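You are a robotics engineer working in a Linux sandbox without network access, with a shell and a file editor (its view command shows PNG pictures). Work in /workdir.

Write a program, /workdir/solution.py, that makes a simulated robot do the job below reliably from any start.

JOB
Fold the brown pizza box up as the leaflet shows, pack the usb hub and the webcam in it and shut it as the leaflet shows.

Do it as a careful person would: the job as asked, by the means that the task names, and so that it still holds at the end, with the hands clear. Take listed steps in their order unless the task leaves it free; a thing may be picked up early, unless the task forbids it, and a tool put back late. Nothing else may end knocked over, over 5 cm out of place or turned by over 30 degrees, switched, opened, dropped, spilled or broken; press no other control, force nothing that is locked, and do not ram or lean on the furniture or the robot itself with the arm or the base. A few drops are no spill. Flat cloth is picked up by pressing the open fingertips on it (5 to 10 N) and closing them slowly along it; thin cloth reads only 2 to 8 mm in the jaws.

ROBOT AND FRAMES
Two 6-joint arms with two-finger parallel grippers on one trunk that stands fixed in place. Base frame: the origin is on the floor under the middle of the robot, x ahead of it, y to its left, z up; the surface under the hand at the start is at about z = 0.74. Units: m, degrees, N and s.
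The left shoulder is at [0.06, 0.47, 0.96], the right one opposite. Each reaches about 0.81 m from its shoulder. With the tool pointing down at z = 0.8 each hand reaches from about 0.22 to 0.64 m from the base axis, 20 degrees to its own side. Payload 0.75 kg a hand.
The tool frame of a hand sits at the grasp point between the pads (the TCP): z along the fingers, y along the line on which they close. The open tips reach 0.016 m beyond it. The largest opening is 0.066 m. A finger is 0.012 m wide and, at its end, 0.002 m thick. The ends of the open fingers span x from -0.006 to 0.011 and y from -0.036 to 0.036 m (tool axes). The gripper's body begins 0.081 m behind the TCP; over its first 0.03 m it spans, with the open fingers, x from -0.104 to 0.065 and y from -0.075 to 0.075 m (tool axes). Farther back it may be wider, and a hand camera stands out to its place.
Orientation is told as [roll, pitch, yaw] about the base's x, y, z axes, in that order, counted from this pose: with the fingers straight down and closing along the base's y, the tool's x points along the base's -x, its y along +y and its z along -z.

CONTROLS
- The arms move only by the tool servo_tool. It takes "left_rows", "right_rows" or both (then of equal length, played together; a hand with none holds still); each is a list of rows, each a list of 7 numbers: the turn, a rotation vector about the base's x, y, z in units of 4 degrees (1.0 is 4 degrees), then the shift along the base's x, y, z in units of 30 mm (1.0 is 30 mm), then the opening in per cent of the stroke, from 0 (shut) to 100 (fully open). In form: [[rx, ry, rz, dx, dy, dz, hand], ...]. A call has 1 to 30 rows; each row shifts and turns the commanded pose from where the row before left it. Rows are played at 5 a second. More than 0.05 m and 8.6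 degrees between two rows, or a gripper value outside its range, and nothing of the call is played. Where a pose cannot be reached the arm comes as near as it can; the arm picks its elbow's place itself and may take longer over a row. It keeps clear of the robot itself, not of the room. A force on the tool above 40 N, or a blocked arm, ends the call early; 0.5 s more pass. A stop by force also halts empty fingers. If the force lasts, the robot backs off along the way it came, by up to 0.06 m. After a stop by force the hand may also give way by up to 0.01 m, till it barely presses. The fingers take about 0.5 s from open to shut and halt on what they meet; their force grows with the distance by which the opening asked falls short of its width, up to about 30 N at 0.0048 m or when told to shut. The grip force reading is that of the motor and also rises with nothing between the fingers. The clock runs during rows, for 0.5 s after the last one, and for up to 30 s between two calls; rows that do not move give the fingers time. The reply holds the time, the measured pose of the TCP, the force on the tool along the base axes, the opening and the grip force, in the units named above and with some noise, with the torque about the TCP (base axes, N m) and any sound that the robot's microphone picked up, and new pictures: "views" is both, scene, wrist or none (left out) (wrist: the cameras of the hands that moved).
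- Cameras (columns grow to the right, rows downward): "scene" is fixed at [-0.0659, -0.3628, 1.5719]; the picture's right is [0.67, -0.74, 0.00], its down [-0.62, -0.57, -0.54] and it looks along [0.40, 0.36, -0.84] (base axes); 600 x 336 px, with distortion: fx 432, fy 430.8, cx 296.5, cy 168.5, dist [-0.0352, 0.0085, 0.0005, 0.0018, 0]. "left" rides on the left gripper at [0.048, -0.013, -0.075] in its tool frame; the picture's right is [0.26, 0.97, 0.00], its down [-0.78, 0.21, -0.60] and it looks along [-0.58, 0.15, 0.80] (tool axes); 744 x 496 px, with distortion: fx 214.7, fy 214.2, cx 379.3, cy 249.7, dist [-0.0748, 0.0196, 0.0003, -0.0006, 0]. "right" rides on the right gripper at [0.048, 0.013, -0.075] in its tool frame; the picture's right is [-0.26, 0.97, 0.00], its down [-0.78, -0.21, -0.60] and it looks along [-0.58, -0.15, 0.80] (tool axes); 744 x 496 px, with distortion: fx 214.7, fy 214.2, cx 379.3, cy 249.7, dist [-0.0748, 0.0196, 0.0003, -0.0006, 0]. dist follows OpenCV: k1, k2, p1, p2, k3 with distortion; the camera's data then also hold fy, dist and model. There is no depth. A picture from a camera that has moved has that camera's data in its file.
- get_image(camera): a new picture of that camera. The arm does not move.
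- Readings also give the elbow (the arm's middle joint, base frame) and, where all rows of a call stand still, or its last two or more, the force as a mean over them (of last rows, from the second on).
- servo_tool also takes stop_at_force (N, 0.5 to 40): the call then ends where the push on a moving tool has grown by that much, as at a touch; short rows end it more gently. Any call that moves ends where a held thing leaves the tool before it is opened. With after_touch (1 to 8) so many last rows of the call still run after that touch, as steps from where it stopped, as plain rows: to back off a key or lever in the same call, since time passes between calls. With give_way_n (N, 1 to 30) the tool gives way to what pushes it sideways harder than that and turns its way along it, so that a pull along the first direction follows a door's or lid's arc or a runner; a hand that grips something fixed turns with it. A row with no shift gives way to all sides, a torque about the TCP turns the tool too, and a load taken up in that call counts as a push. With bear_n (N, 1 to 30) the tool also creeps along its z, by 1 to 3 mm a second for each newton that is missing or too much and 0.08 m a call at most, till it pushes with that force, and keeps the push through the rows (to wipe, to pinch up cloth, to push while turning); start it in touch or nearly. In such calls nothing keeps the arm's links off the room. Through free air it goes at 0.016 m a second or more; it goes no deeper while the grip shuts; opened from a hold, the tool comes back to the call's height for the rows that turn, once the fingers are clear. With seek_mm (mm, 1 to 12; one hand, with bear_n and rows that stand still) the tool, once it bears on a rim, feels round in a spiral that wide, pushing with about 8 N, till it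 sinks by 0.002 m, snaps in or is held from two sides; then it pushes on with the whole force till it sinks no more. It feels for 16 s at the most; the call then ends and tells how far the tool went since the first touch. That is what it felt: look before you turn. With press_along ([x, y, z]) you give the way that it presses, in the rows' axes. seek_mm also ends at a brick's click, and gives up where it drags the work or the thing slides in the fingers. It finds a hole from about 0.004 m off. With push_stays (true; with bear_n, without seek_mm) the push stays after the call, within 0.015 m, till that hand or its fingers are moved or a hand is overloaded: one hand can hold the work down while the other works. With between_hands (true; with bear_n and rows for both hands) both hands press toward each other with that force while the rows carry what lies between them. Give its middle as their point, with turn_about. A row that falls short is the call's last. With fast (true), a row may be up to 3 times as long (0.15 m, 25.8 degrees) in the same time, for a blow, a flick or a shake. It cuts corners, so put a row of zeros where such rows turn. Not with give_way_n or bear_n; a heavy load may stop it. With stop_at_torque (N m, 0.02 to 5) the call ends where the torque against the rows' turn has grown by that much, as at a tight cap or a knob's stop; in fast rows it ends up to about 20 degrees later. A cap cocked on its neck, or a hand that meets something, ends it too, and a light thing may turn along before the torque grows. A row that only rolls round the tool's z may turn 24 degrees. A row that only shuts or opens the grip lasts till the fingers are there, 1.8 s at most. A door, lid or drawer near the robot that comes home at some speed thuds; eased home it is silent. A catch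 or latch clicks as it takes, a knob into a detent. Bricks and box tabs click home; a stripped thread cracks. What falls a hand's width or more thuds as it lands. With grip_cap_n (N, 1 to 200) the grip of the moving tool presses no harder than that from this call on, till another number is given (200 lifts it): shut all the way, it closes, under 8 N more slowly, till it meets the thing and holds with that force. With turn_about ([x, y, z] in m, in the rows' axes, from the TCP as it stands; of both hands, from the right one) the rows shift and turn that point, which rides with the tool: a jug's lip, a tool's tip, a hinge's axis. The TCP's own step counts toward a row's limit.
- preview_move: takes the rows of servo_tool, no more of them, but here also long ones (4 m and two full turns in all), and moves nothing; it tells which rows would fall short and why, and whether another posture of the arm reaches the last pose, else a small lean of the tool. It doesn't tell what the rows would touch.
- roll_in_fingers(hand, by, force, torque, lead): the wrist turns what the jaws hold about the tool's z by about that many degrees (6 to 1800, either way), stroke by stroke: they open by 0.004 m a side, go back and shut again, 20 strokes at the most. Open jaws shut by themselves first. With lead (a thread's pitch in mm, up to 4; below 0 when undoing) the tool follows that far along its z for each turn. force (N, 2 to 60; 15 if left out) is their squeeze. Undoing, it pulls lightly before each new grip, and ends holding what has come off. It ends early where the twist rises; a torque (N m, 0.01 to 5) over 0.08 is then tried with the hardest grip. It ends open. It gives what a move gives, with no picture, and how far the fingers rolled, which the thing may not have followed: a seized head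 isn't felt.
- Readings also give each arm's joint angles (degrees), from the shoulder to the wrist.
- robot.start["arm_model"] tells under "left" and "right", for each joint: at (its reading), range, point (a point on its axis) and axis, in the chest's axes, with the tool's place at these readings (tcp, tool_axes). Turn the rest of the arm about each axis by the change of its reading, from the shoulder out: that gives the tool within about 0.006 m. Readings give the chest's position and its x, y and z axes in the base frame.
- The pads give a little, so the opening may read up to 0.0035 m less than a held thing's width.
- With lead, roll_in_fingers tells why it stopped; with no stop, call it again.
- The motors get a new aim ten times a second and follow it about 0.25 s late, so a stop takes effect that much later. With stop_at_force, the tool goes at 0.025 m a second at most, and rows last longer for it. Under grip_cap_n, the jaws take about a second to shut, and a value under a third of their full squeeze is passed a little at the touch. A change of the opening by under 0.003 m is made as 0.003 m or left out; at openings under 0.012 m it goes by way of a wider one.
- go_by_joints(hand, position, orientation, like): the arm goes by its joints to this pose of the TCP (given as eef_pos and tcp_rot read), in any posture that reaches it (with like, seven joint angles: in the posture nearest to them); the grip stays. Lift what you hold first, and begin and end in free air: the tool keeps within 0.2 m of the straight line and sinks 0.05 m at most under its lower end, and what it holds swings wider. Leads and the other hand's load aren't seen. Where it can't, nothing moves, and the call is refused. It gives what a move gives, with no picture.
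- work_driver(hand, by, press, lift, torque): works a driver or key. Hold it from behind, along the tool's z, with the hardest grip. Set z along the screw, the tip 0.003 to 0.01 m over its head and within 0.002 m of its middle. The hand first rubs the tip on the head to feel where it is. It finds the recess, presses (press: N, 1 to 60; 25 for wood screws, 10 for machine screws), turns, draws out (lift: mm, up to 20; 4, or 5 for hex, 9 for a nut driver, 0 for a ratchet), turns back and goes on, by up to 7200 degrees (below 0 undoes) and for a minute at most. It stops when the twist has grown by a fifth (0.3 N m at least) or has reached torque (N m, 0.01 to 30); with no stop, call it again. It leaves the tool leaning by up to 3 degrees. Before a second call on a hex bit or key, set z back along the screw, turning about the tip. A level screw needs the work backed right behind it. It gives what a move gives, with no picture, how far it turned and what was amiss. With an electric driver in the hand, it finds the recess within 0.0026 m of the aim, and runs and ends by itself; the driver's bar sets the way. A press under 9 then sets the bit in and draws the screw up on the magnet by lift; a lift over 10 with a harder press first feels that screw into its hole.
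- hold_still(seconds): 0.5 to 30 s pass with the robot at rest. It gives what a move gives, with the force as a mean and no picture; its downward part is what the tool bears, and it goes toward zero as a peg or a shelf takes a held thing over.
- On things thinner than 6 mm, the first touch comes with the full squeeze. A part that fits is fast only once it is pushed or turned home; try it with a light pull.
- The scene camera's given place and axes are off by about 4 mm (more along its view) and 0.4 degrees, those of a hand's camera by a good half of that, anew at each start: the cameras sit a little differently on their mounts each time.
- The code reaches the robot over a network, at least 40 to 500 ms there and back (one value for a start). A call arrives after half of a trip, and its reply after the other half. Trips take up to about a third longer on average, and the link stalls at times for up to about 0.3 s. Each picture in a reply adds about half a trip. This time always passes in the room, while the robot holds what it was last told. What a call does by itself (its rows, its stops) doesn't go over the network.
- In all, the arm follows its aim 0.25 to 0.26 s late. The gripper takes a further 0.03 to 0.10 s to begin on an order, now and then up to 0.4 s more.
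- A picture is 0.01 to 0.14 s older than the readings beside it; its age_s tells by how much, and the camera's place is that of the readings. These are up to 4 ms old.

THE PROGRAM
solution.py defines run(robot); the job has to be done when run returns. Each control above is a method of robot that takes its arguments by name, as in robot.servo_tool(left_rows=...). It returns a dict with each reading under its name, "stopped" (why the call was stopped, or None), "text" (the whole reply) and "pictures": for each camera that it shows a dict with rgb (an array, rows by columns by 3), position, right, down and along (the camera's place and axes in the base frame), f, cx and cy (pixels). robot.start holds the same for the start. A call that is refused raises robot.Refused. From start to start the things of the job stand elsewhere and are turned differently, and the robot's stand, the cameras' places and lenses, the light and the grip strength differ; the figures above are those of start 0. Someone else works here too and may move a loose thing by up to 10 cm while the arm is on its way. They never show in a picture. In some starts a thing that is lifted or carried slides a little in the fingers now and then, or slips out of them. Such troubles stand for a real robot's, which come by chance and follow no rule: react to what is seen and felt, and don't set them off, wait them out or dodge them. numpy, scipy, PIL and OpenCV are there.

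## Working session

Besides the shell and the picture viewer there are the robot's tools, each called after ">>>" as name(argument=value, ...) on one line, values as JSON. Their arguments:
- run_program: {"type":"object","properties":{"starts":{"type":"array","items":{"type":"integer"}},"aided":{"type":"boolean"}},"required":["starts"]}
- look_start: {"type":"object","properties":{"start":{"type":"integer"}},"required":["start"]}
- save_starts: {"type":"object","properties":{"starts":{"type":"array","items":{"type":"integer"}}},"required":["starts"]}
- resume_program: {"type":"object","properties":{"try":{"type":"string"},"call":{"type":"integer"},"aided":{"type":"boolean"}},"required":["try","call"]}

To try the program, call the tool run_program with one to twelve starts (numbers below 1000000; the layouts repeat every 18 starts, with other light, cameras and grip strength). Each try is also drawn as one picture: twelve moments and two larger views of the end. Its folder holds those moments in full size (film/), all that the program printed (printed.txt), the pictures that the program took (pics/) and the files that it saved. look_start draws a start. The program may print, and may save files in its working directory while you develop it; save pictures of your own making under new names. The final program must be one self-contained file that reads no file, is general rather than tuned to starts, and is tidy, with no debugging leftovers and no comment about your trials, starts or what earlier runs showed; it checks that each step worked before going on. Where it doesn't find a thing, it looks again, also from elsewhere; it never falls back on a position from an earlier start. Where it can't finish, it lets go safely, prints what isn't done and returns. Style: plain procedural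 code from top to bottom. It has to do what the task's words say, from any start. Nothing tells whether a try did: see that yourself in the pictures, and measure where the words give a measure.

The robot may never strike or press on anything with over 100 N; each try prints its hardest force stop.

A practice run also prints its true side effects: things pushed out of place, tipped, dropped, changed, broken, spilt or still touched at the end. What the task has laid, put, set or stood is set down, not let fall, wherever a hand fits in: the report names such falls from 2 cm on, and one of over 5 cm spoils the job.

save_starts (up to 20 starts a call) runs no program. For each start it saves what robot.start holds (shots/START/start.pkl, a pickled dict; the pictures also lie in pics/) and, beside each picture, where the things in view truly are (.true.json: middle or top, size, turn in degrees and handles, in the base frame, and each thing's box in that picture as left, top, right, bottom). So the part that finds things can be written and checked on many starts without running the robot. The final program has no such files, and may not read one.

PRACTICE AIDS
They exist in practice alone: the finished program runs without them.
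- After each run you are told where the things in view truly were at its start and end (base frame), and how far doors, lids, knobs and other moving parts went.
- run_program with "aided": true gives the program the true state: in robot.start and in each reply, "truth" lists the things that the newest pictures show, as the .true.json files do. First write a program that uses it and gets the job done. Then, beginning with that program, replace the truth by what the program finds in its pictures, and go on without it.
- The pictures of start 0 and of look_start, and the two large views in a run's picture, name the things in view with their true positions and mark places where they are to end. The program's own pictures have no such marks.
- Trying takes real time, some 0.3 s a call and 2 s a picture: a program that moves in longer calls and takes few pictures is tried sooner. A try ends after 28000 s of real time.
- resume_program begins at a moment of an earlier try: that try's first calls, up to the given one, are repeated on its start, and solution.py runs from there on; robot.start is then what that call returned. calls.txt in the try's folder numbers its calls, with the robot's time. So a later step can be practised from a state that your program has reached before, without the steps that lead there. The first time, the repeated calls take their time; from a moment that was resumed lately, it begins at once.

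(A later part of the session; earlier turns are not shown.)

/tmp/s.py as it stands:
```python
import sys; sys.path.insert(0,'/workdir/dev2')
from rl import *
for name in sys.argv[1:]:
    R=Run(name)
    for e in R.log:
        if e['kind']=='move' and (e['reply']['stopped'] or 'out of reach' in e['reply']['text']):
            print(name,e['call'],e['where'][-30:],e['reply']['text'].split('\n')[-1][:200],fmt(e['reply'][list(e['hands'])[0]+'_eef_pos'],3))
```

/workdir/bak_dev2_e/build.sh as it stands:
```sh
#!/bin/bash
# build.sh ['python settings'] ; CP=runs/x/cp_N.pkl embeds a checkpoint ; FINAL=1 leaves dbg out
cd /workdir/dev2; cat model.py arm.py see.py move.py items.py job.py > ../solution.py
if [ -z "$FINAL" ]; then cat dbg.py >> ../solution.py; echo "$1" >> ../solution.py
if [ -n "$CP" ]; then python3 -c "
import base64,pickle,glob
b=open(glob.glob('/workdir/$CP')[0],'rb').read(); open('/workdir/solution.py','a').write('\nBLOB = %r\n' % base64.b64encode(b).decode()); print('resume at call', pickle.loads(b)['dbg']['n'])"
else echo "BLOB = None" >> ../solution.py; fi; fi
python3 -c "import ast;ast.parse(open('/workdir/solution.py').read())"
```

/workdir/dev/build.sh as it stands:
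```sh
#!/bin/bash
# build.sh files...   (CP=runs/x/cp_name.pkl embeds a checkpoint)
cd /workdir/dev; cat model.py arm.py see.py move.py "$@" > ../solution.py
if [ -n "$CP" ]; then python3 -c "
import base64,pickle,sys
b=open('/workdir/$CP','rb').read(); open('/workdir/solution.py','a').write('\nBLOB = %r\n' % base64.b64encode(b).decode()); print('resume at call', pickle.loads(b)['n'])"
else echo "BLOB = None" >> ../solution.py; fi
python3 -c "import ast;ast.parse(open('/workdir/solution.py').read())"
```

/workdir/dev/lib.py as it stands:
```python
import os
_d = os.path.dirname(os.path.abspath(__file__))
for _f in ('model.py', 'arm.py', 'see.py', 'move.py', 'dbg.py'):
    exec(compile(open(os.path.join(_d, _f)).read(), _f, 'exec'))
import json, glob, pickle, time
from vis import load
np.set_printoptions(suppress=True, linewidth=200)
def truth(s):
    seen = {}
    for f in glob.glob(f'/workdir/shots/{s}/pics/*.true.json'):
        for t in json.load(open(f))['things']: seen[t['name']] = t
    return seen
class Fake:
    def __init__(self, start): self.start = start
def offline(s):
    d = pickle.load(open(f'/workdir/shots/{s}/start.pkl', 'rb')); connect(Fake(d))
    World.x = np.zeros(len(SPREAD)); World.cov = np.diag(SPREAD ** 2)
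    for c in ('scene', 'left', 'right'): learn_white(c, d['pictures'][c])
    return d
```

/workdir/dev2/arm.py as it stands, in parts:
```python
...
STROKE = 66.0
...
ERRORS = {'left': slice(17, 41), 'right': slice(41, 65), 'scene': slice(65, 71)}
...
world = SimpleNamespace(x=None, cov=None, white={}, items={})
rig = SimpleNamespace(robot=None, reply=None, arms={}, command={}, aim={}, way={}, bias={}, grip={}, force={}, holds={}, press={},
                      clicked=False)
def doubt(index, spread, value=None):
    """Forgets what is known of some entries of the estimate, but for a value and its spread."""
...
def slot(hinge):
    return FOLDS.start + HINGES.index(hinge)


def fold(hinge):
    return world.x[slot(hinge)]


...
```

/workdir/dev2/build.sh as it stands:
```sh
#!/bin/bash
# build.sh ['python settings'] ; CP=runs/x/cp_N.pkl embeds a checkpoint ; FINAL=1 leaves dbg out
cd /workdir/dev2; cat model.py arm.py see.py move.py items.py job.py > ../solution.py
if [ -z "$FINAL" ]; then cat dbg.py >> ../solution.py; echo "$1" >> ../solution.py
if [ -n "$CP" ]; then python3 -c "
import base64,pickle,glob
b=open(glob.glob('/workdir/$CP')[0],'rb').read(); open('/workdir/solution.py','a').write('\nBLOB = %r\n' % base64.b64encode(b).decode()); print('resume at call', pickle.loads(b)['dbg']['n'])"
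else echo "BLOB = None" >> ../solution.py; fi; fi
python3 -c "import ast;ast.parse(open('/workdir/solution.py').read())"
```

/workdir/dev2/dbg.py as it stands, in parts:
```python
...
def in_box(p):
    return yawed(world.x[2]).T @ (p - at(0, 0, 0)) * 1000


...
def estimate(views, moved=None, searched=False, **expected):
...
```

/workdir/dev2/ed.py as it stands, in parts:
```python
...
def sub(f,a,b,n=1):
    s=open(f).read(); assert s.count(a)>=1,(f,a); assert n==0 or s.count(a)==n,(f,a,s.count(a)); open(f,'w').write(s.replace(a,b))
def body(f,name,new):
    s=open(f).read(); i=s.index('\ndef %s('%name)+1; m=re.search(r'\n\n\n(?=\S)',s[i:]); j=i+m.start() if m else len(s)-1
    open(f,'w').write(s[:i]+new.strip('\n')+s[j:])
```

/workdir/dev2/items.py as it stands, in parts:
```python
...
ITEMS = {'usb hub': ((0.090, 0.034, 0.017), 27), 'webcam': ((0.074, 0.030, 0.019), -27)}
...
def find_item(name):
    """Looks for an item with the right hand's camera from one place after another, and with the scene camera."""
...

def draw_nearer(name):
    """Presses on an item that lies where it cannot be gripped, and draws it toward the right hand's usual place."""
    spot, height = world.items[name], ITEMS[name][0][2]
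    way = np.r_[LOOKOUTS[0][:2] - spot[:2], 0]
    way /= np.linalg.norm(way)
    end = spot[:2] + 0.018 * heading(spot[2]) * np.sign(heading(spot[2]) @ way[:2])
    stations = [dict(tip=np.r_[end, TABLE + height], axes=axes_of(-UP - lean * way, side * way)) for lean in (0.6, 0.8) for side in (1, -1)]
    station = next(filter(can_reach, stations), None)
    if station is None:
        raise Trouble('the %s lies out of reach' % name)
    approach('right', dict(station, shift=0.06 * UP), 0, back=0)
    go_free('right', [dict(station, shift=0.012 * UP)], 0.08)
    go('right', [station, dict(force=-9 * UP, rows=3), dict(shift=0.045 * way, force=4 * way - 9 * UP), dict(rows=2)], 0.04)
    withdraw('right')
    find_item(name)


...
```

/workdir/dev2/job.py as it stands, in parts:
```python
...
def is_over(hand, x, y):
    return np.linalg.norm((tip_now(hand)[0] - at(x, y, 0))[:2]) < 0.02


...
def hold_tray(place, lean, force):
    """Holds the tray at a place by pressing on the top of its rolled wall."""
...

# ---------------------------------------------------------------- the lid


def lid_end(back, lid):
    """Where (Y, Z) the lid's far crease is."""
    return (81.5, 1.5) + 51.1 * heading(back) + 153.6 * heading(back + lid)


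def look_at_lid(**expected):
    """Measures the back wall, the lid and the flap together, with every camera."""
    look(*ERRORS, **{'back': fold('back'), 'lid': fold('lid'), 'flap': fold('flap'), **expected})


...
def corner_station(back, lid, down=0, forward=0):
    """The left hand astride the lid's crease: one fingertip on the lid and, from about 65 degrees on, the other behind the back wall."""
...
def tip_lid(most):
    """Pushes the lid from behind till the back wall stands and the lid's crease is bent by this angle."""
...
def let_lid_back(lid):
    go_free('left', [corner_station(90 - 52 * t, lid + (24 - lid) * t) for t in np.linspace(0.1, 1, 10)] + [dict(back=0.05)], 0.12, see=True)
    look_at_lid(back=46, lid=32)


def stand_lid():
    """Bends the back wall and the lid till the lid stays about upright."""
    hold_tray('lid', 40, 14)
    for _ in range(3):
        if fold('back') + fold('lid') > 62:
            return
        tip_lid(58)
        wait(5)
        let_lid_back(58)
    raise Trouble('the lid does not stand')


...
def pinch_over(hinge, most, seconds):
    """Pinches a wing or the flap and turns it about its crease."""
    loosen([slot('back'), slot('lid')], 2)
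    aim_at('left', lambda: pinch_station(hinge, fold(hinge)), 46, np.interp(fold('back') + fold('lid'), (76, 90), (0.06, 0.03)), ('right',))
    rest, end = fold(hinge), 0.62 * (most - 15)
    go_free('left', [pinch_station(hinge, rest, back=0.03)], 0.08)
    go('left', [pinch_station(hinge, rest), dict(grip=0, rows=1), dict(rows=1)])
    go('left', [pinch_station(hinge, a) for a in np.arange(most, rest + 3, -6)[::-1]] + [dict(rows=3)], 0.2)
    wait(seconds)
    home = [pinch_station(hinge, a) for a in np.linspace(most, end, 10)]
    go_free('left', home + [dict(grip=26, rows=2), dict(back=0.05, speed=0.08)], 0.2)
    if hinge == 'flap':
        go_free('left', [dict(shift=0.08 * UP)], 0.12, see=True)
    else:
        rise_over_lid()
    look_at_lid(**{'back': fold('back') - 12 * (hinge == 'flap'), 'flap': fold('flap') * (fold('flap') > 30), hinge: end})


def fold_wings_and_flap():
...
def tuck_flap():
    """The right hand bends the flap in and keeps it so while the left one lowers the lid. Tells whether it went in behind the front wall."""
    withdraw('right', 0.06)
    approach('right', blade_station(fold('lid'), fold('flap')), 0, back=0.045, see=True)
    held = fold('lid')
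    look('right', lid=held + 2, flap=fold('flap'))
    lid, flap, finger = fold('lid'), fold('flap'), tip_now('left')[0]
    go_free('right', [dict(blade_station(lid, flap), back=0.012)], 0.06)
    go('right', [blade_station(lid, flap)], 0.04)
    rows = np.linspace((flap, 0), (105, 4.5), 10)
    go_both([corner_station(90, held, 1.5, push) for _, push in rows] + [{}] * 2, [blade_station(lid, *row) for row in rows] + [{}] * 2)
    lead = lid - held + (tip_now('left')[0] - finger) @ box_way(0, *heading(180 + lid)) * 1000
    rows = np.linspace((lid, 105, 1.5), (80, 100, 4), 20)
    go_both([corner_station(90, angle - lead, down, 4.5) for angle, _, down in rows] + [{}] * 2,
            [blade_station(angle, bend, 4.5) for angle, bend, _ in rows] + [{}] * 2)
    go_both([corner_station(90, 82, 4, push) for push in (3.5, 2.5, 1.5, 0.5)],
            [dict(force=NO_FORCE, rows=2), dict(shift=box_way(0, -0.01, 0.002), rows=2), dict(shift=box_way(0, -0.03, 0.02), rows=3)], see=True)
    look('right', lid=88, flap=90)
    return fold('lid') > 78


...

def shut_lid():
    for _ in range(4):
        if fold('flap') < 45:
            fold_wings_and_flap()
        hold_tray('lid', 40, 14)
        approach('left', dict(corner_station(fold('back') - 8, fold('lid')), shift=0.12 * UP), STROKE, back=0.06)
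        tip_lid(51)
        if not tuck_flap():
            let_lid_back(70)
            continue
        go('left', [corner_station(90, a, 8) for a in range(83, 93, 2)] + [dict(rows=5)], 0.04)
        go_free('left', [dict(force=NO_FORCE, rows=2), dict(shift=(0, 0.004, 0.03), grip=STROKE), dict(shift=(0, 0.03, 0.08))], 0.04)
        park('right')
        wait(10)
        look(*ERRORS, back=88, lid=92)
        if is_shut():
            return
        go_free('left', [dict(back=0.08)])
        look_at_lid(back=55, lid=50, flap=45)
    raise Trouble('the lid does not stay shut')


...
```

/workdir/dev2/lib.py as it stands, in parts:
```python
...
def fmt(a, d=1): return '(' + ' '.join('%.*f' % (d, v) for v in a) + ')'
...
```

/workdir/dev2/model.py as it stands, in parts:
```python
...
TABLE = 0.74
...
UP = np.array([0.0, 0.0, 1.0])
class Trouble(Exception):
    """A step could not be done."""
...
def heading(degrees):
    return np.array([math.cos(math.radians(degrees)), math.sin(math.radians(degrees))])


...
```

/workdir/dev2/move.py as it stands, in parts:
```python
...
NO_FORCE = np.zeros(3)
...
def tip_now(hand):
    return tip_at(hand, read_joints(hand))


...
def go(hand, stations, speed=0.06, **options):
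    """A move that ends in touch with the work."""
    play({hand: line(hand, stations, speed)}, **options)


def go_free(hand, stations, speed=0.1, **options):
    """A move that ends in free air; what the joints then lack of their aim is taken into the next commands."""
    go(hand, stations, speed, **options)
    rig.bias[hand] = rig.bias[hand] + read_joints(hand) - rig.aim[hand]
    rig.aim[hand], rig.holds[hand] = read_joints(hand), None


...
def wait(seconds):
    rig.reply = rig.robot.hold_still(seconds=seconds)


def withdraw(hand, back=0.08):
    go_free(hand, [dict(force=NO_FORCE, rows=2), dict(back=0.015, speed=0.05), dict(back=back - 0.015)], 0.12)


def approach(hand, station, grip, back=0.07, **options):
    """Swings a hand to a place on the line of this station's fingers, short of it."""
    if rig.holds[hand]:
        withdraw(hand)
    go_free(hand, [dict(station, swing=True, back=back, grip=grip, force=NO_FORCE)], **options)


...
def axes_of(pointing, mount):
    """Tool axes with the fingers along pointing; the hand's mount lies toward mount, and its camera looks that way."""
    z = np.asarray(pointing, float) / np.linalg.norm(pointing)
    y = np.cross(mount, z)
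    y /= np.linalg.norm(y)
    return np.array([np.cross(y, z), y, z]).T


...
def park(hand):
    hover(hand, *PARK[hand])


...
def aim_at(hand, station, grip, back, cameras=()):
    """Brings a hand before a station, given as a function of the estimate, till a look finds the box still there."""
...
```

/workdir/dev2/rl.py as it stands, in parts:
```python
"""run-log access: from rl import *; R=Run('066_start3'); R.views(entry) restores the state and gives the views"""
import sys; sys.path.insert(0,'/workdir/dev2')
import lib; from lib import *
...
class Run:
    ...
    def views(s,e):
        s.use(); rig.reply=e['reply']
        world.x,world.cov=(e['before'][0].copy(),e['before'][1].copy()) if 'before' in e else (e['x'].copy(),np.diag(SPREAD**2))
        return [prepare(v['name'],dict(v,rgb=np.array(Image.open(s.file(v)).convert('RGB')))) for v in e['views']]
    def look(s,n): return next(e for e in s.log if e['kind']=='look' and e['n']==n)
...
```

```bash
cd /workdir/dev2; cat > /tmp/e3.py <<'EOF'
import sys; sys.path.insert(0,'/workdir/dev2')
from ed import *
body('items.py','draw_nearer','''def draw_within_reach(name):
    """Presses on an item that lies where it cannot be gripped, and draws it away from the platform or toward the right shoulder."""
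    spot, height = world.items[name], ITEMS[name][0][2]
    way = np.r_[(1, 0) if spot[0] < 0.3 else rig.arms['right'].points[1, :2] - spot[:2], 0]
    way = way / np.linalg.norm(way)
    end = spot[:2] + 0.018 * heading(spot[2]) * np.sign(heading(spot[2]) @ way[:2])
    station = next(filter(can_reach, (dict(tip=np.r_[end, TABLE + height], axes=axes_of(-UP - lean * way, -way)) for lean in (0.6, 0.8))), None)
    if station is None:
        raise Trouble('the %s lies out of reach' % name)
    approach('right', dict(station, shift=0.06 * UP), 0, back=0)
    go_free('right', [dict(station, shift=0.012 * UP)], 0.08)
    go('right', [station, dict(force=-9 * UP, rows=3), dict(shift=0.045 * way, force=4 * way - 9 * UP), dict(rows=2)], 0.04)
    withdraw('right')
    find_item(name)
''')
sub('items.py','draw_nearer(name)','draw_within_reach(name)')
EOF
python3 /tmp/e3.py; cat ed.py; grep -n "draw_" items.py; CP='runs/078_start75/cp_1.pkl' ./build.sh "GUARD=0; STOP_AT_TROUBLE=True; LAST_STEP=1; VERBOSE=2"; python3 rl.py 078_start79 255 400 | grep -E "^   L|tuck_flap|shut_lid" | sed -n 1,60p | cut -c1-220
```

```text
import re
def sub(f,a,b,n=1):
    s=open(f).read(); assert s.count(a)>=1,(f,a); assert n==0 or s.count(a)==n,(f,a,s.count(a)); open(f,'w').write(s.replace(a,b))
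def body(f,name,new):
    s=open(f).read(); i=s.index('\ndef %s('%name)+1; m=re.search(r'\n\n\n(?=\S)',s[i:]); j=i+m.start() if m else len(s)-1
    open(f,'w').write(s[:i]+new.strip('\n')+s[j:])
132:def draw_within_reach(name):
155:            draw_within_reach(name)
resume at call 4
   L95 lrs 0.82/374 box(350 51 -0)(351 60 0 0) back 48/46 lid 32/34 flap 3/-2 wing+ 92/92
   L96 lr 0.83/327 box(351 51 -0)(351 60 0 0) 
   L97 lrs 0.85/330 box(351 51 -0)(352 60 0 0) back 40/41 lid 35/33 flap -2/2 wing- 95/92
   L98 lr 0.80/396 box(351 51 -0)(352 60 0 0) 
   L99 lrs 0.87/390 box(352 52 -1)(353 61 -1 0) back 24/26 lid 35/nan flap 62/62 fear+ 83/90
#281 shut_lid 904 l tip(-3 291 243) off(-3 4 -2) rot(1.6 0.4 2.1) F(8 2 -0)/(0 0 0) w65.9 
   L100 lrs 0.76/433 box(352 52 -1)(353 61 -1 0) 
#285 shut_lid/tip_lid 912 l tip(-1 139 152) off(-1 74 82) rot(-10.6 -0.1 -0.1) F(1 2 -6)/(0 -1 -1) w65.9 
#286 shut_lid/tip_lid 917 l tip(-3 61 69) off(-3 -3 -1) rot(0.1 0.0 0.1) F(-5 5 4)/(0 -1 -1) w65.9 
#287 d/tuck_flap/withdraw 919 r tip(-4 -117 101) off(-2 1 0) rot(-0.2 -0.1 -0.3) F(6 6 -4)/(0 0 0) w60.5 
#288 shut_lid/tuck_flap 922 r tip(-0 -94 171) off(-0 -0 -1) rot(0.7 -0.5 -1.2) F(1 0 -5)/(0 0 0) w0.0 
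   L101 r 0.97/114 box(352 53 -1)(353 61 -1 0) lid 58/59 flap 69/62
#289 shut_lid/tuck_flap 927 r tip(-0 -76 129) off(-0 1 -2) rot(0.1 -0.4 0.0) F(-5 -6 2)/(0 0 0) w0.0 
#290 shut_lid/tuck_flap 928 r tip(1 -69 124) off(1 -1 1) rot(-0.0 0.2 -0.1) F(-5 -6 3)/(0 0 0) w0.0 
#291 shut_lid/tuck_flap 931 l tip(-4 58 68) off(-4 -6 -2) rot(0.3 -0.1 -0.4) F(3 3 -1)/(-0 -5 -1) w65.9 r tip(-5 -54 115) off(-5 3 1) rot(0.2 0.2 0.4) F(-5 -9 3)/(0 4 -1) w0.0 
#292 shut_lid/tuck_flap 936 l tip(-6 47 55) off(-6 -8 -1) rot(-0.4 -0.0 -0.2) F(-3 6 5)/(-0 -6 -4) w65.5 r tip(-7 -64 61) off(-7 7 4) rot(0.8 0.2 1.0) F(1 -1 3)/(0 4 -0) w0.0 
#293 shut_lid/tuck_flap 939 l tip(-6 49 49) off(-6 -5 -3) rot(0.2 0.0 -0.7) F(-3 3 3)/(0 -1 -4) w63.2 r tip(0 -112 81) off(0 -0 3) rot(0.3 0.3 0.4) F(5 5 -6)/(0 0 0) w0.0 
   L102 r 0.89/86 box(348 50 -1)(351 52 0 0) lid 89/88 flap 55/90
   L103 lrs 0.39/669 box(348 45 0)(351 52 0 0) back 17/87 lid 28/88 flap 10/90
   L104 rsl 0.40/668 box(348 45 0)(351 52 0 0) back 17/87 lid 28/88 flap 10/90
   L105 rsl 0.20/493 box(352 25 26)(351 52 0 0) back 46/87 lid -6/88 flap 16/90
   L106 r 0.44/135 box(348 44 0)(351 52 0 0) back 17/87 lid 28/88 flap 10/90
   L107 rs 0.45/379 box(349 44 0)(351 52 0 0) back 17/87 lid 28/88 flap 10/90
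   L108 rs 0.43/201 box(356 -143 6)(351 52 0 0) back 17/87 lid 29/88 flap 10/90
   L109 r 0.44/149 box(349 43 0)(351 52 0 0) back 17/87 lid 28/88 flap 10/90
   L110 rs 0.43/352 box(349 43 0)(351 52 0 0) back 17/87 lid 28/88 flap 10/90
   L111 rs 0.39/217 box(344 -152 2)(351 52 0 0) back 17/87 lid 27/88 flap 9/90
   L112 r 0.46/127 box(350 44 0)(351 53 0 0) back 17/87 lid 28/88 flap 10/91
   L113 rs 0.39/303 box(350 44 0)(351 53 0 0) back 17/87 lid 28/88 flap 10/91
   L114 rs 0.39/303 box(350 44 0)(351 53 0 0) back 17/87 lid 28/88 flap 10/91
   L115 lrs 0.41/376 box(350 44 0)(351 53 0 0) back 23/87 lid 25/88 flap 10/91
   L116 rsl 0.41/377 box(350 44 0)(351 53 0 0) back 23/87 lid 25/88 flap 10/91
   L117 rsl 0.28/407 box(346 40 -4)(351 53 0 0) back 20/87 lid 26/88 flap 10/91
   L118 lrs 0.32/622 box(351 45 0)(351 54 0 0) back 54/87 lid -10/87 flap -8/92
   L119 rsl 0.33/622 box(351 45 0)(351 54 0 0) back 54/87 lid -10/87 flap -8/92
   L120 rsl 0.35/651 box(351 45 0)(351 54 0 0) back 46/87 lid -0/87 flap -1/92
   L121 lrs 0.44/370 box(351 46 -0)(352 55 0 0) back 55/87 lid -10/86 flap -8/92
   L122 rsl 0.44/370 box(351 46 -0)(352 55 0 0) back 55/87 lid -10/86 flap -8/92
   L123 rsl 0.44/371 box(351 46 -0)(352 55 0 0) back 55/87 lid -10/86 flap -8/92
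   L124 lrs 0.33/608 box(352 46 -0)(352 55 0 0) back 61/87 lid -17/84 flap -9/93
   L125 rsl 0.31/654 box(352 46 -0)(352 55 0 0) back 48/87 lid -3/84 flap -9/93
   L126 rsl 0.33/660 box(352 46 -0)(352 55 0 0) back 47/87 lid -1/84 flap -8/93
   L127 lrs 0.44/371 box(352 46 -0)(352 56 0 0) back 48/87 lid -3/84 flap -9/93
   L128 rsl 0.44/371 box(352 46 -0)(352 56 0 0) back 48/87 lid -3/84 flap -9/93
   L129 rsl 0.44/371 box(352 46 -0)(352 56 0 0) back 48/87 lid -3/84 flap -9/93
   L130 lrs 0.65/389 box(352 47 -0)(353 56 0 0) back 49/52 lid 58/54 flap -14/72
   L131 lrs 0.95/426 box(352 48 -0)(352 58 0 0) back 49/51 lid 56/54 flap 69/72
   L132 r 0.91/92 box(351 49 -0)(352 58 0 0) 
   L133 r 0.75/152 box(351 48 -0)(352 58 0 0) 
#339 shut_lid/hold_tray 1172 r tip(0 -73 57) off(0 1 2) rot(0.2 -0.0 -0.2) F(-1 -3 21)/(0 0 -14) w60.1 
   L134 r 0.67/136 box(352 51 -0)(353 60 0 0) 
#340 shut_lid 1175 l tip(2 176 295) off(2 1 5) rot(0.3 -0.2 0.6) F(8 -2 2)/(0 0 0) w65.9 
   L135 lrs 0.72/391 box(352 51 -0)(353 60 0 0) 
#344 shut_lid/tip_lid 1183 l tip(10 76 74) off(10 13 9) rot(-0.9 -1.5 0.4) F(3 -1 1)/(-0 -1 -1) w64.0 stopped in row 23 (left hand): the force on the tool passed 
   L136 lrs 0.57/401 box(358 50 -2)(368 58 -2 0) back 50/51 lid 55/54 flap 69/71 wing+ 92/85 wing- 94/86
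   L137 r 0.86/58 box(362 50 -2)(368 58 -2 0) wing+ 92/85 wing- 94/86
   L138 r 0.73/161 box(366 49 -2)(368 58 -2 0) wing- 94/86
#356 shut_lid/hold_tray 1224 r tip(-1 -73 57) off(-1 1 2) rot(0.3 -0.1 0.1) F(-5 -4 21)/(0 0 -14) w60.1 
   L139 r 0.71/139 box(368 51 -2)(369 60 -2 0) wing- 94/86
#357 shut_lid 1227 l tip(0 172 284) off(0 -0 1) rot(0.8 -0.3 0.1) F(7 -2 1)/(0 0 0) w63.6 
```

```bash
cd /workdir/dev2; sed -n '/^def visible_edges/,/^def table_map/p' see.py; sed -n '/^def agreement/,/^def estimate/p' see.py; python3 rl.py 078_start79 L 102
```

```text
def visible_edges(cam, frames):
    """The model's edge points that this camera sees: panel, place, pixel, outward normal, kind and pixels per mm.

    Kind 0 stands against something else than card, 1 against card, and 2 is a crease that is nearly flat."""
    Rs, ps = frames
    R, eye = Rs[EDGE_PANEL], cam['position']
    mid = ps[EDGE_PANEL] + np.einsum('nij,nj->ni', R[:, :, :2], EDGE_PLACE)
    along = np.einsum('nij,nj->ni', R[:, :, :2], EDGE_ALONG)
    face = R[:, :, 2] * np.sign(np.einsum('ni,ni->n', R[:, :, 2], eye - mid))[:, None]
    out = np.cross(along, R[:, :, 2])
    crease = EDGE_ACROSS >= 0
    shows_cut = (np.einsum('ni,ni->n', out, eye - mid) > 0) & ~crease
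    point = mid + face * np.where(shows_cut, -CARD / 2, CARD / 2)[:, None]
    uv = project(cam, point)
    tangent = project(cam, point + 0.001 * along) - uv
    size = np.linalg.norm(tangent, axis=1)
    normal = np.c_[tangent[:, 1], -tangent[:, 0]] / np.maximum(size, 1e-6)[:, None]
    normal *= np.sign(np.einsum('ni,ni->n', normal, project(cam, point + 0.001 * out) - uv) + 1e-12)[:, None]
    clear = sample(cam['open'], uv[:, None] + normal[:, None] * np.array([-4, 4])[:, None]).min(1) > 0.9
    index = np.flatnonzero(clear & (size > 0.15) & (size < 20))
    if len(index) == 0:
        return index, point[index], uv[index], normal[index], index, size[index]
    first, reach = cast(frames, eye, mid[index] - 0.0015 * out[index] - eye)
    shown = (first == EDGE_PANEL[index]) | ((1 - reach) * np.linalg.norm(mid[index] - eye, axis=1) < 0.0025)
    beyond, _ = cast(frames, eye, rays_of(cam, uv[index] + 3 * normal[index]))
    bend = np.einsum('ni,ni->n', R[index, :, 2], Rs[EDGE_ACROSS[index], :, 2])
    kind = np.where(beyond < 0, 0, np.where(crease[index] & (bend > 0.95), 2, 1))
    twice = crease[index] & (beyond == EDGE_ACROSS[index]) & (EDGE_ACROSS[index] > EDGE_PANEL[index])
    keep = shown & ~twice
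    index = index[keep]
    return EDGE_PANEL[index], point[index], uv[index], normal[index], kind[keep], size[index]


def edge_strength(view, uv, normal, kind, reach):
    """How much the picture looks like each edge, at each whole pixel along its normal."""
    offsets = np.arange(-reach - 4, reach + 5)
    tangent = np.c_[-normal[:, 1], normal[:, 0]]
    spots = uv[:, None, None] + normal[:, None, None] * offsets[:, None] + tangent[:, None, None] * np.array([-2, 0, 2])[:, None, None]
    tint, light, clear = (sample(view[name], spots).mean(1) for name in ('tint', 'light', 'open'))

    def near(a, shift):
        return a[:, 4 + shift:5 + shift + 2 * reach]
    card = cardness(tint, light) * (clear > 0.9)
    inner, outer = (near(card, -3) + near(card, -4)) / 2, np.minimum.reduce([near(card, k) for k in (2, 3, 4)])
    against_table = (near(tint, -1) - near(tint, 1)) / (0.2 * near(light, -3) + 4) * np.clip(inner * 2, 0, 1) * np.clip(-outer * 2, 0, 1)
    both = np.clip(2 * np.minimum(near(card, -3), near(card, 3)), 0, 1)
    against_card = np.abs(near(light, -1) - near(light, 1)) / (0.1 * near(light, 0) + 3) * both
    line = (np.minimum(near(light, -4), near(light, 4)) - near(light, 0)) / (0.08 * near(light, 0) + 2) * both
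    return np.choose(kind[:, None], [against_table, against_card, line])


def match_edges(cam, frames, reach):
    """The visible edge points, with how far along its normal the picture has each of them, and how surely.

    Points that fall on each other, as those of a panel seen edge-on do, share their weight."""
    panel, point, uv, normal, kind, size = visible_edges(cam, frames)
    across, along = (way @ uv.T - np.sum(way * uv, 1)[:, None] for way in (normal, normal[:, ::-1] * (1, -1)))
    weight = KIND_WEIGHT[kind] / np.sum((np.abs(across) < 3) & (np.abs(along) < 2.5 * size), 1)
    offset = sure = np.zeros(0)
    if len(panel):
        strength = edge_strength(cam, uv, normal, kind, reach + 1)
        offsets = np.arange(-reach, reach + 1)
        peaks = (strength[:, 1:-1] >= strength[:, :-2]) & (strength[:, 1:-1] >= strength[:, 2:])
        best = (np.minimum(strength[:, 1:-1], 1) * peaks * (1 - 0.5 * np.abs(offsets) / reach)).argmax(1)
        rows = np.arange(len(best))
        a, b, c = strength[rows, best], strength[rows, best + 1], strength[rows, best + 2]
        offset = offsets[best] + np.clip(0.5 * (a - c) / np.minimum(a - 2 * b + c, -1e-6), -0.5, 0.5)
        sure = np.clip((b - 0.25) / 0.4, 0, 1) * peaks[rows, best]
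    return SimpleNamespace(panel=panel, point=point, uv=uv, normal=normal, kind=kind, weight=weight, offset=offset, sure=sure)


def edge_slopes(cam, frames, edges):
    """How each edge point moves along its normal with each entry of the estimate."""
    Rs, ps = frames
    axes = np.array([R @ (*PANELS[hinge][2], 0) for hinge, R in zip(HINGES, Rs[1:])])
    pivots = np.array([p + R @ (*PANELS[hinge][1], 0) / 1000 for hinge, R, p in zip(HINGES, Rs[1:], ps[1:])])
    point = edges.point
    pull = np.stack([np.einsum('ni,ni->n', project(cam, point + 1e-4 * e) - edges.uv, edges.normal) / 1e-4 for e in np.eye(3)], 1)
    J = np.zeros((len(point), len(world.x)))
    J[:, :2] = pull[:, :2]
    J[:, 2] = np.radians(np.cross(point - (*world.x[:2], 0), pull)[:, 2])
    J[:, FOLDS] = np.radians(np.einsum('nhi,hi->nh', np.cross(point[:, None] - pivots, pull[:, None]), axes)) * CARRIES[edges.panel]
    J[:, ERRORS[cam['name']]] = -np.c_[np.cross(point - cam['position'], pull), pull] @ cam['levers']
    return J


def fit(views, reaches, guess=None, without=()):
    """Moves the estimate till the model's edges, but for those on some hinges, lie on the pictures'. Gives its covariance."""
    prior, used = world.x.copy(), ~CARRIES[:, [HINGES.index(hinge) for hinge in without]].any(1)
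    world.x = world.x if guess is None else guess
    for reach in reaches:
        frames, blocks = frames_now(), []
        for cam in map(true_camera, views):
            edges = match_edges(cam, frames, reach)
            trust = edges.weight * np.array([1, reach <= 8, reach <= 4])[edges.kind] * used[edges.panel]
            blocks.append((edge_slopes(cam, frames, edges), edges.offset, edges.sure * trust))
        J, miss, sure = (np.concatenate(b) for b in zip(*blocks))
        offset = miss + J @ (world.x - prior)
        for scale in (reach, reach / 2, reach / 4, max(reach / 6, 0.8)):
            weight = sure / (1 + (miss / scale) ** 2) ** 2 / (1 + reach / 3) ** 2
            cov = np.linalg.solve(np.eye(len(prior)) + world.cov @ (J.T @ (J * weight[:, None])), world.cov)
            change = cov @ (J.T @ (weight * offset))
            miss = offset - J @ change
        world.x = prior + change
    return (cov + cov.T) / 2


def coloured_rays(cam, step=8):
    """Rays through the pixels that are clearly card or clearly not, and what each counts when the model covers it."""
    uv = pixel_grid(cam, step)
    card = cam['card'][uv[:, 1], uv[:, 0]]
    return rays_of(cam, uv[np.abs(card) > 0.3]), card[np.abs(card) > 0.3] * step ** 2 / 90


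def scan(views, expected):
    """Tries these folds together and one by one, from flat to beyond what is expected, and keeps what the pictures show."""
    cams = [true_camera(view) for view in views]
    rays = [coloured_rays(cam) for cam in cams]
    hoped = np.array(list(expected.values()), float)

    def score(angles):
        frames = frames_now(**dict(zip(expected, angles)))
        if np.min(frames[1][EDGE_PANEL, 2] + np.einsum('ni,ni->n', frames[0][EDGE_PANEL, 2, :2], EDGE_PLACE)) < TABLE - 0.004:
            return -np.inf
        total = -np.sum(np.minimum(((angles - hoped) / 6) ** 2, 6 + np.abs(angles - hoped) / 15))
        for cam, (ray, worth) in zip(cams, rays):
            edges = match_edges(cam, frames, 4)
            total += worth @ (cast(frames, cam['position'], ray)[0] >= 0)
            total += edges.weight @ (edges.sure * (1 - np.abs(edges.offset) / 8) - 0.3)
        return total
    best = max([hoped * t for t in (np.arange(1.2, -0.01, -0.05) if len(hoped) > 1 else [1])], key=score)
    for unit, hinge in list(zip(np.eye(len(hoped)), expected)) * min(len(hoped), 2):
        lowest = -75 if 'ear' in hinge and expected[hinge] < 20 else -9
        highest = min(expected[hinge] + 15 + 2.5 * math.sqrt(world.cov[slot(hinge), slot(hinge)]), 112)
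        best = max([best] + [best + unit * (a - best @ unit) for a in np.arange(highest, lowest, -3)], key=score)
        if PANELS[hinge][0] in expected and 'ear' not in hinge:
            trade = 1.25 * unit - np.eye(len(hoped))[list(expected).index(PANELS[hinge][0])]
            best = max([best + a * trade for a in range(-21, 22, 3)], key=score)
    doubt([slot(hinge) for hinge in expected], 3, best)


def table_map(view, image, height=TABLE, step=0.004):
def agreement(views):
    """The share of the model's outline that the pictures bear out, and how many of its points they show."""
    edges = [match_edges(true_camera(view), frames_now(), 3) for view in views]
    agrees = np.concatenate([(e.sure * (np.abs(e.offset) < 2.5))[e.kind == 0] for e in edges])
    return agrees.sum() / max(len(agrees), 1), len(agrees)


def estimate(views, moved=None, searched=False, **expected):
```

View /workdir/my/a.png

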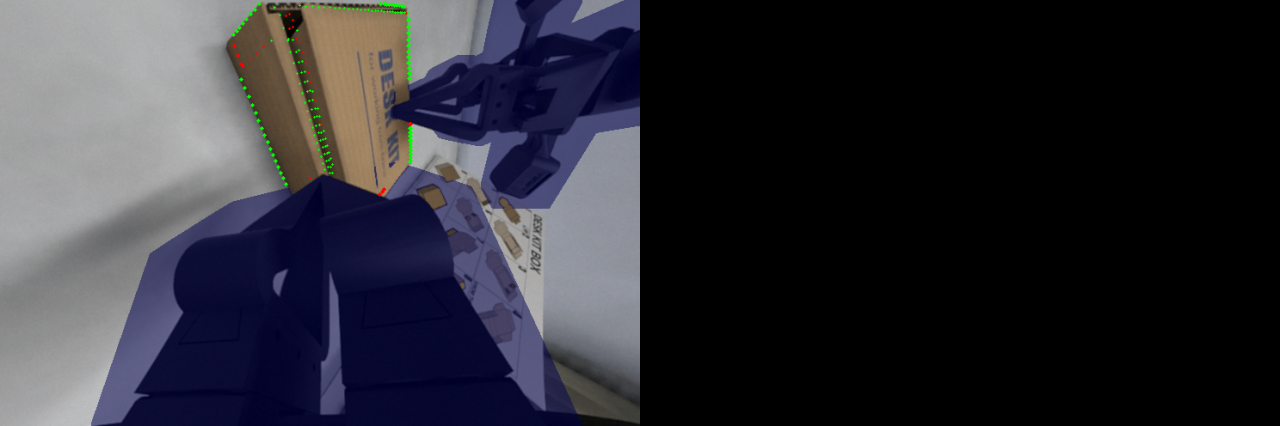

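>>> resume_program(try="078_start75", call=4, aided=true)

```text
start 75: the program ran to its end; ended at 93 s after 33 calls; force stops 0; side effects: none; picture: runs/082_start75/film.png
truly, at the start (base frame, m): brown pizza box middle [0.389, 0.125, 0.741], turned -10.0 degrees; usb hub middle [0.444, -0.16, 0.748], turned 149.0 degrees; brown pizza box inside top [0.39, 0.126, 0.743], turned -10.0 degrees; webcam middle [0.245, -0.113, 0.749], turned 78.0 degrees; brown pizza box inner wall middle [0.36, -0.037, 0.741], turned to -0.0 degrees (shut 90.0, open 0.0); hard disk middle [0.455, -0.298, 0.789], turned -90.0 degrees; brown pizza box wall top middle [0.365, -0.009, 0.741], turned to -0.0 degrees (shut 90.0, open 0.0); brown pizza box front wall middle [0.37, 0.019, 0.741], turned to -0.0 degrees (shut 90.0, open 0.0); brown pizza box right front ear middle [0.475, 0.0, 0.741], turned to -0.0 degrees (shut 90.0, open 0.0); memory module middle [0.338, -0.298, 0.769], turned -90.0 degrees; hard disk middle [0.455, -0.342, 0.789], turned -90.0 degrees; slotted holder middle [0.387, -0.32, 0.754], turned -90.0 degrees; memory module middle [0.338, -0.342, 0.769], turned -90.0 degrees; wireless card middle [0.275, -0.32, 0.77], turned -90.0 degrees; brown pizza box left front ear middle [0.265, 0.038, 0.741], turned to -0.0 degrees (shut 90.0, open 0.0); brown pizza box left side middle [0.284, 0.144, 0.741], turned to -0.0 degrees (shut 90.0, open 0.0)
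truly, at the end (base frame, m): brown pizza box middle [0.389, 0.125, 0.742], turned -10.0 degrees; usb hub middle [0.521, -0.135, 0.748], turned 180.0 degrees; brown pizza box inside top [0.39, 0.127, 0.743], turned -10.0 degrees; webcam middle [0.289, -0.136, 0.749], turned 0.0 degrees; brown pizza box inner wall middle [0.36, -0.037, 0.742], turned to -0.0 degrees (shut 90.0, open 0.0); brown pizza box wall top middle [0.365, -0.009, 0.742], turned to -0.0 degrees (shut 90.0, open 0.0); memory module middle [0.338, -0.298, 0.769], turned -90.0 degrees; wireless card middle [0.275, -0.32, 0.77], turned -90.0 degrees; brown pizza box front wall middle [0.37, 0.02, 0.742], turned to 0.0 degrees (shut 90.0, open 0.0); brown pizza box left front ear middle [0.265, 0.039, 0.742], turned to 0.0 degrees (shut 90.0, open 0.0); brown pizza box back wall middle [0.409, 0.231, 0.742], turned to -0.0 degrees (shut 90.0, open 0.0); memory module middle [0.338, -0.342, 0.769], turned -90.0 degrees; slotted holder middle [0.387, -0.32, 0.754], turned -90.0 degrees; hard disk middle [0.455, -0.298, 0.789], turned -90.0 degrees; brown pizza box left back ear middle [0.303, 0.249, 0.742], turned to 0.0 degrees (shut 90.0, open 0.0); brown pizza box right back ear middle [0.514, 0.211, 0.742], turned to 0.0 degrees (shut 90.0, open 0.0)
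truly, parts that move: brown pizza box inner wall turns from 90 (shut) to 0 (open) degrees: -0 at the start, -0 to -0 on the way, -0 at the end; brown pizza box wall top turns from 90 (shut) to 0 (open) degrees: -0 at the start, -0 to -0 on the way, -0 at the end; brown pizza box front wall turns from 90 (shut) to 0 (open) degrees: -0 at the start, -0 to -0 on the way, 0 at the end; brown pizza box right front ear turns from 90 (shut) to 0 (open) degrees: -0 at the start, -0 to -0 on the way, 0 at the end; brown pizza box left front ear turns from 90 (shut) to 0 (open) degrees: -0 at the start, -0 to -0 on the way, 0 at the end; brown pizza box left side turns from 90 (shut) to 0 (open) degrees: -0 at the start, -0 to -0 on the way, 0 at the end; brown pizza box back wall turns from 90 (shut) to 0 (open) degrees: -0 at the start, -0 to -0 on the way, -0 at the end; brown pizza box left back ear turns from 90 (shut) to 0 (open) degrees: 0 at the start, 0 to 0 on the way, 0 at the end
 ! #5 usb hub right (445 -165 149) TRUE (444 -160 748 149 0)
 ! #6 webcam right (248 -118 78) TRUE (245 -113 749 78 0)
 ! #10 usb hub right (449 -168 149) TRUE (444 -160 748 149 0)
 ! #11 usb hub right (449 -168 149) TRUE (444 -160 748 149 0)
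 ! #17 usb hub right (522 -140 0) TRUE (521 -135 748 180 0)
 ! #21 webcam right (247 -117 76) TRUE (245 -113 749 78 0)
 ! #22 webcam right (219 -51 74) TRUE (212 -45 749 80 0)
 ! #28 webcam right (258 -51 78) TRUE (259 -45 749 79 0)
 ! #29 webcam right (263 -49 78) TRUE (259 -45 749 79 0)
 ! #30 webcam right (264 -49 78) TRUE (259 -45 749 79 0)
 ? #36 L8 make_room/bring r share 0.53/57
 ? #37 L10 make_room/bring rs share 0.80/226 searched
 ! #37 webcam right (291 -141 0) TRUE (289 -136 749 0 0)
1 make_room #4-37 
cpu 2 of 18
```

```bash
cd /workdir/dev2; cat > /tmp/e4.py <<'EOF'
import sys; sys.path.insert(0,'/workdir/dev2')
from ed import *
sub('job.py','''    look('right', lid=88, flap=90)
    return fold('lid') > 78
''','''    doubt(slot('flap'), 2, 90)
    look('right', lid=88)
    return fold('lid') > 78
''')
body('job.py','is_shut','''def find_lid():
    """Measures a lid that may be shut, with its flap hidden, or may have sprung open."""
    doubt(slot('flap'), 2, 88)
    look(*ERRORS, back=88, lid=92)
    if lid_slope() < NEARLY_SHUT:
        look_at_lid(flap=60)


def lower_lid():
    """Brings the lid down with its flap behind the front wall, or else lets it back up."""
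    if fold('flap') < 45:
        fold_wings_and_flap()
    hold_tray('lid', 40, 14)
    approach('left', dict(corner_station(fold('back') - 8, fold('lid')), shift=0.12 * UP), STROKE, back=0.06)
    tip_lid(51)
    if not tuck_flap():
        let_lid_back(70)
        find_lid()


def press_lid():
    if not is_over('left', 0, 55):
        aim_at('left', lambda: corner_station(90, 80), STROKE, 0.04)
    go('left', [corner_station(90, a, 8) for a in range(83, 93, 2)] + [dict(rows=5)], 0.04)
    go_free('left', [dict(force=NO_FORCE, rows=2), dict(shift=(0, 0.004, 0.03), grip=STROKE), dict(shift=(0, 0.03, 0.08))], 0.04)
    park('right')
    wait(10)
    find_lid()
''')
body('job.py','shut_lid','''def shut_lid():
    """Only a tucked flap lets the lid lie level: one that rests on the front wall props it up."""
    for _ in range(4):
        if lid_slope() < NEARLY_SHUT:
            lower_lid()
        if lid_slope() >= NEARLY_SHUT:
            press_lid()
        if lid_slope() > 176 and min(fold('wing+'), fold('wing-')) > 75:
            return
    raise Trouble('the lid does not stay shut')
''')
sub('job.py','''# ---------------------------------------------------------------- the lid

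''','''# ---------------------------------------------------------------- the lid

NEARLY_SHUT = 166


def lid_slope():
    return fold('back') + fold('lid')

''')
sub('job.py',"if fold('back') + fold('lid') > 62:","if lid_slope() > 62:")
sub('job.py',"np.interp(fold('back') + fold('lid'), (76, 90)","np.interp(lid_slope(), (76, 90)")
EOF
python3 /tmp/e4.py; sed -n '/^# ---.* the lid/,/^def look_at_lid/p' job.py; cat > /tmp/m3.py <<'EOF'
import sys; sys.path.insert(0,'/workdir/dev2')
from rl import *
import glob,os
for d in sorted(glob.glob('/workdir/runs/07[58]_start*')):
    R=Run(os.path.basename(d)); o=''
    L=[e for e in R.log if e['kind']=='look']
    for i,e in enumerate(L):
        if e['where'].endswith('tuck_flap') and e['args'].get('lid')==88 and not e['args']['searched']:
            vs=R.views(e); doubt(slot('flap'),2,90); r=estimate(vs,lid=88); t=e['truth']
            o+=' | tuck %.2f b%.0f/%.0f l%.0f/%.0f f%.0f/%.0f'%(r[0],fold('back'),t.get('back',np.nan),fold('lid'),t.get('lid',np.nan),fold('flap'),t.get('flap',np.nan))
            rig.reply=e['reply']; o+=' over %s'%fmt(in_box(tip_now('left')[0]),0)
        elif len(e['views'])==3 and ('shut_lid' in e['where']) and ('let_lid' in e['where'] or e['where'].endswith('shut_lid')) and not e['args']['searched']:
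            vs=R.views(e); doubt(slot('flap'),2,88); r=estimate(vs,back=88,lid=92); t=e['truth']
            o+=' | find %.2f b%.0f/%.0f l%.0f/%.0f w%.0f,%.0f'%(r[0],fold('back'),t.get('back',np.nan),fold('lid'),t.get('lid',np.nan),fold('wing+'),fold('wing-'))
        elif len(e['views'])==3 and e['where'].endswith('stand_lid/let_lid_back/look_at_lid'[-46:]) and not e['args']['searched'] and d[-1] in '28':
            vs=R.views(e); r=estimate(vs,back=88,lid=92); t=e['truth']
            o+=' | open %.2f b%.0f/%.0f l%.0f/%.0f'%(r[0],fold('back'),t.get('back',np.nan),fold('lid'),t.get('lid',np.nan))
    print(d[-11:],o,flush=True)
EOF
cat lib.py; python3 /tmp/m3.py
```

```text
# ---------------------------------------------------------------- the lid

NEARLY_SHUT = 166


def lid_slope():
    return fold('back') + fold('lid')


def lid_end(back, lid):
    """Where (Y, Z) the lid's far crease is."""
    return (81.5, 1.5) + 51.1 * heading(back) + 153.6 * heading(back + lid)


def look_at_lid(**expected):
import os
_d = os.path.dirname(os.path.abspath(__file__))
for _f in os.environ.get('PARTS', 'model arm see move items job').split():
    if os.path.exists(os.path.join(_d, _f + '.py')): exec(compile(open(os.path.join(_d, _f + '.py')).read(), _f + '.py', 'exec'))
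import json, glob, pickle, time, sys
np.set_printoptions(suppress=True, linewidth=200, precision=2)
def fmt(a, d=1): return '(' + ' '.join('%.*f' % (d, v) for v in a) + ')'
def truth(s):
    seen = {}
    for f in glob.glob(f'/workdir/shots/{s}/pics/*.true.json'):
        for t in json.load(open(f))['things']: seen[t['name']] = t
    return seenTraceback (most recent call last):
  File "/tmp/m3.py", line 11, in <module>
    rig.reply=e['reply']; o+=' over %s'%fmt(in_box(tip_now('left')[0]),0)
                                            ^^^^^^
NameError: name 'in_box' is not defined. Did you mean: 'find_box'?
```

```bash
cd /workdir/dev2; sed -i "s/fmt(in_box(tip_now('left')\[0\]),0)/fmt(in_box_frame(tip_now('left')[0][:2]),0)/" /tmp/m3.py; python3 /tmp/m3.py
```

```text
075_start54  | tuck 0.96 b91/88 l88/92 f90/87 over (-3 55) | find 0.92 b84/88 l91/95 w94,91
075_start56  | tuck 0.97 b90/88 l89/94 f90/86 over (-4 57) | find 0.95 b85/88 l90/95 w94,91
075_start58  | open 0.79 b48/46 l29/31 | tuck 0.95 b89/87 l86/89 f90/90 over (-5 55) | find 0.89 b86/88 l95/94 w94,93
075_start62  | open 0.73 b46/47 l35/34 | tuck 0.95 b90/88 l92/94 f90/86 over (-5 57) | find 0.92 b84/88 l97/95 w93,93
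075_start63  | tuck 0.75 b89/87 l83/86 f90/92 over (-6 55) | find 0.90 b86/88 l90/92 w92,93
075_start65  | tuck 0.95 b90/87 l88/88 f90/90 over (-0 56) | find 0.93 b86/88 l90/92 w93,92
075_start67  | tuck 0.58 b91/87 l89/87 f90/91 over (-1 52) | find 0.91 b87/88 l90/92 w93,92
075_start68  | open 0.70 b45/47 l37/34 | tuck 0.95 b91/91 l73/72 f90/90 over (-5 58) | find 0.61 b95/58 l5/56 w94,93
078_start72  | open 0.74 b47/46 l30/31 | tuck 0.89 b89/87 l85/88 f90/90 over (-3 53) | find 0.95 b86/88 l91/92 w94,92
078_start73 
078_start75 
078_start77 
078_start78  | open 0.66 b46/47 l32/32 | tuck 0.92 b89/87 l89/87 f90/91 over (-1 57) | find 0.90 b86/88 l90/92 w93,93
078_start79  | tuck 0.96 b89/87 l89/88 f90/90 over (-3 56) | find 0.89 b86/87 l89/88 w93,94 | find 0.89 b86/87 l89/88 w93,94 | tuck 0.89 b89/87 l86/88 f90/90 over (-6 56) | find 0.89 b86/88 l91/92 w87,93
078_start82  | open 0.75 b48/46 l29/31 | tuck 0.94 b90/88 l89/89 f90/90 over (-4 56) | find 0.91 b87/88 l90/93 w94,92
078_start86  | tuck 0.95 b90/88 l89/87 f90/91 over (-5 53) | find 0.93 b86/88 l90/93 w94,93
```

```bash
cd /workdir/dev2; cat > /tmp/e5.py <<'EOF'
import sys; sys.path.insert(0,'/workdir/dev2')
from ed import *
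sub('job.py','NEARLY_SHUT = 166','NEARLY_SHUT, SHUT = 164, 172')
sub('job.py','lid_slope() > 176','lid_slope() > SHUT')
sub('job.py','look_at_lid(flap=60)','look_at_lid(back=55, lid=50, flap=55)')
EOF
python3 /tmp/e5.py; cat dry.py | head -30; python3 rl.py 078_start73 28 40 | cut -c1-230; python3 /tmp/s.py 073 074 075 078
```

```text
"""kinematic smoke test: python3 dry.py starts..."""
import sys; sys.path.insert(0,'/workdir/dev2')
import lib; from lib import *
import traceback
from scipy.spatial import cKDTree
def where(): return '/'.join(f.name for f in traceback.extract_stack() if f.filename in('job.py','items.py','move.py') and f.name not in('run','persist','play','go','go_free','go_both'))[-60:]
def cloud(h,q,g):
    p,R,_=true_tool(h,q); pts=[]
    for part in hand_parts(g):
        pts.append(np.concatenate([part+t*(part[:,None]-part) for t in (0,.25,.5)]).reshape(-1,3))
    return p+np.unique(np.concatenate(pts).round(3),axis=0)@R.T
class Fake:
    class Refused(Exception): pass
    def __init__(s,d,T):
        s.start=d; s.r={k:v for k,v in d.items() if k!='pictures'}; s.n=s.pics=s.rows=0; s.T=T; s.worst={}; s.q={}; s.width=None
    def note(s,k,v):
        if k not in s.worst or v<s.worst[k][0]: s.worst[k]=(v,where())
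    def servo_tool(s,views='none',**kw):
        s.n+=1; s.pics+=views!='none'
        for h in HANDS:
            if h not in s.q: s.q[h]=read_joints(h)
        n=max(len(kw.get(h+'_rows',[])) for h in HANDS); s.rows+=n; assert 0<n<=30
        for i in range(n):
            for h in HANDS:
                if h+'_rows' not in kw: continue
                row=np.array(kw[h+'_rows'][i]); p,R=forward(h,s.q[h])[:2]
                s.q[h],miss=inverse(h,p+row[3:6]*.03,from_rotvec(np.radians(row[:3]*4))@R,s.q[h]); s.note('miss',-miss*1000)
                s.r[h+'_gripper_width']=max(row[6]*.00066,s.width if h=='right' and s.width else 0)
                s.note(h[0]+'q4',np.degrees(s.q[h][4]))
                if h=='left': s.note('lq1',np.degrees(s.q[h][1]))
#28 make_room/bring/pick 77 r tip(-31 -287 3) off(-2 0 -1) rot(0.2 -0.1 0.3) F(-0 -1 5)/(0 0 0) w29.5 
#29 make_room/bring 82 r tip(-73 -311 40) off(-1 3 1) rot(1.5 -1.3 0.7) F(4 8 -5)/(0 0 0) w29.5 
   L7 r 0.53/26 box(388 167 -5)(391 166 -5 0) 
   L8 rs 0.83/161 box(389 167 -5)(391 166 -5 0) 
   L9 rs 0.83/161 box(389 167 -5)(391 166 -5 0) 
#31 make_room/bring 85 r tip(-70 -318 26) off(1 -4 0) rot(-0.3 0.2 0.0) F(-3 -8 1)/(0 0 0) w29.5 
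#32 make_room/bring 86 r tip(-72 -314 3) off(-1 0 -1) rot(-0.2 -0.1 -0.2) F(-3 -6 4)/(0 0 0) w29.5 
#33 ke_room/bring/let_go 89 r tip(-75 -315 88) off(-4 -1 -1) rot(0.2 0.0 0.0) F(1 1 -5)/(0 0 0) w41.5 
   L10 r 0.63/41 box(389 167 -5)(391 166 -5 0) 
   item webcam right (290 -139 1) (294 -138 749 -178 0) 044_right.png
#34 ank/hold_down/aim_at 94 l tip(-4 71 74) off(-4 -3 2) rot(-0.6 1.4 -0.6) F(1 0 3)/(0 0 0) w54.0 
   L11 l 0.80/114 box(390 165 -5)(391 166 -5 0) 
#35 lace_blank/hold_down 96 l tip(-1 56 4) off(-1 1 -0) rot(0.2 -0.2 -0.1) F(-5 2 17)/(0 0 -12) w54.1 
   L12 l 0.78/67 box(390 165 -5)(391 166 -5 0) 
#36 es/place_blank/slide 100 l tip(-32 8 4) off(9 27 -0) rot(0.1 -0.2 -1.5) F(2 -1 2)/(-3 -5 -14) w53.9 stopped in row 11 (left hand): the force on the tool passed 
#37 ff/back_off/try_move 101 l tip(-29 7 5) off(3 -0 1) rot(0.2 -1.1 0.1) F(3 -2 -1)/(0 0 0) w66.0 
#38 ff/back_off/try_move 103 l tip(-30 17 44) off(-0 -1 0) rot(-0.1 -0.6 -0.1) F(6 -4 -6)/(0 0 0) w66.0 
#39 ff/back_off/try_move 106 l tip(-27 18 162) off(3 1 -2) rot(0.1 0.1 0.1) F(1 -0 -5)/(0 0 0) w66.0 
#40 ff/back_off/try_move 108 r tip(-68 -305 95) off(5 7 4) rot(0.0 -0.4 -0.6) F(-3 -7 -1)/(0 0 0) w55.4 
074 52 raise_sides/stand_up/lift_side chest axes: [[1.0, 0.0, 0.0002], [0.0, 1.0, 0.0], [-0.0002, 0.0, 1.0]] (0.262 0.147 0.774)
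074 74 raise_sides/stand_up/lift_side chest axes: [[1.0, 0.0, 0.0002], [0.0, 1.0, 0.0], [-0.0002, 0.0, 1.0]] (0.260 0.150 0.776)
074 97 raise_sides/stand_up/lift_side chest axes: [[1.0, 0.0, 0.0003], [0.0, 1.0, 0.0001], [-0.0003, -0.0001, 1.0]] (0.259 0.149 0.775)
075 46 raise_sides/place_blank/slide stopped in row 9 (left hand): the force on the tool passed its limit at 40 N (the readings are from after the stop); the commanded pose is now the measured one (0.368 0.156 0.760)
075 112 fold_front/seat_tabs stopped in row 5 (right hand): the held thing left the tool; the commanded pose is now the measured one (0.356 0.009 0.771)
```

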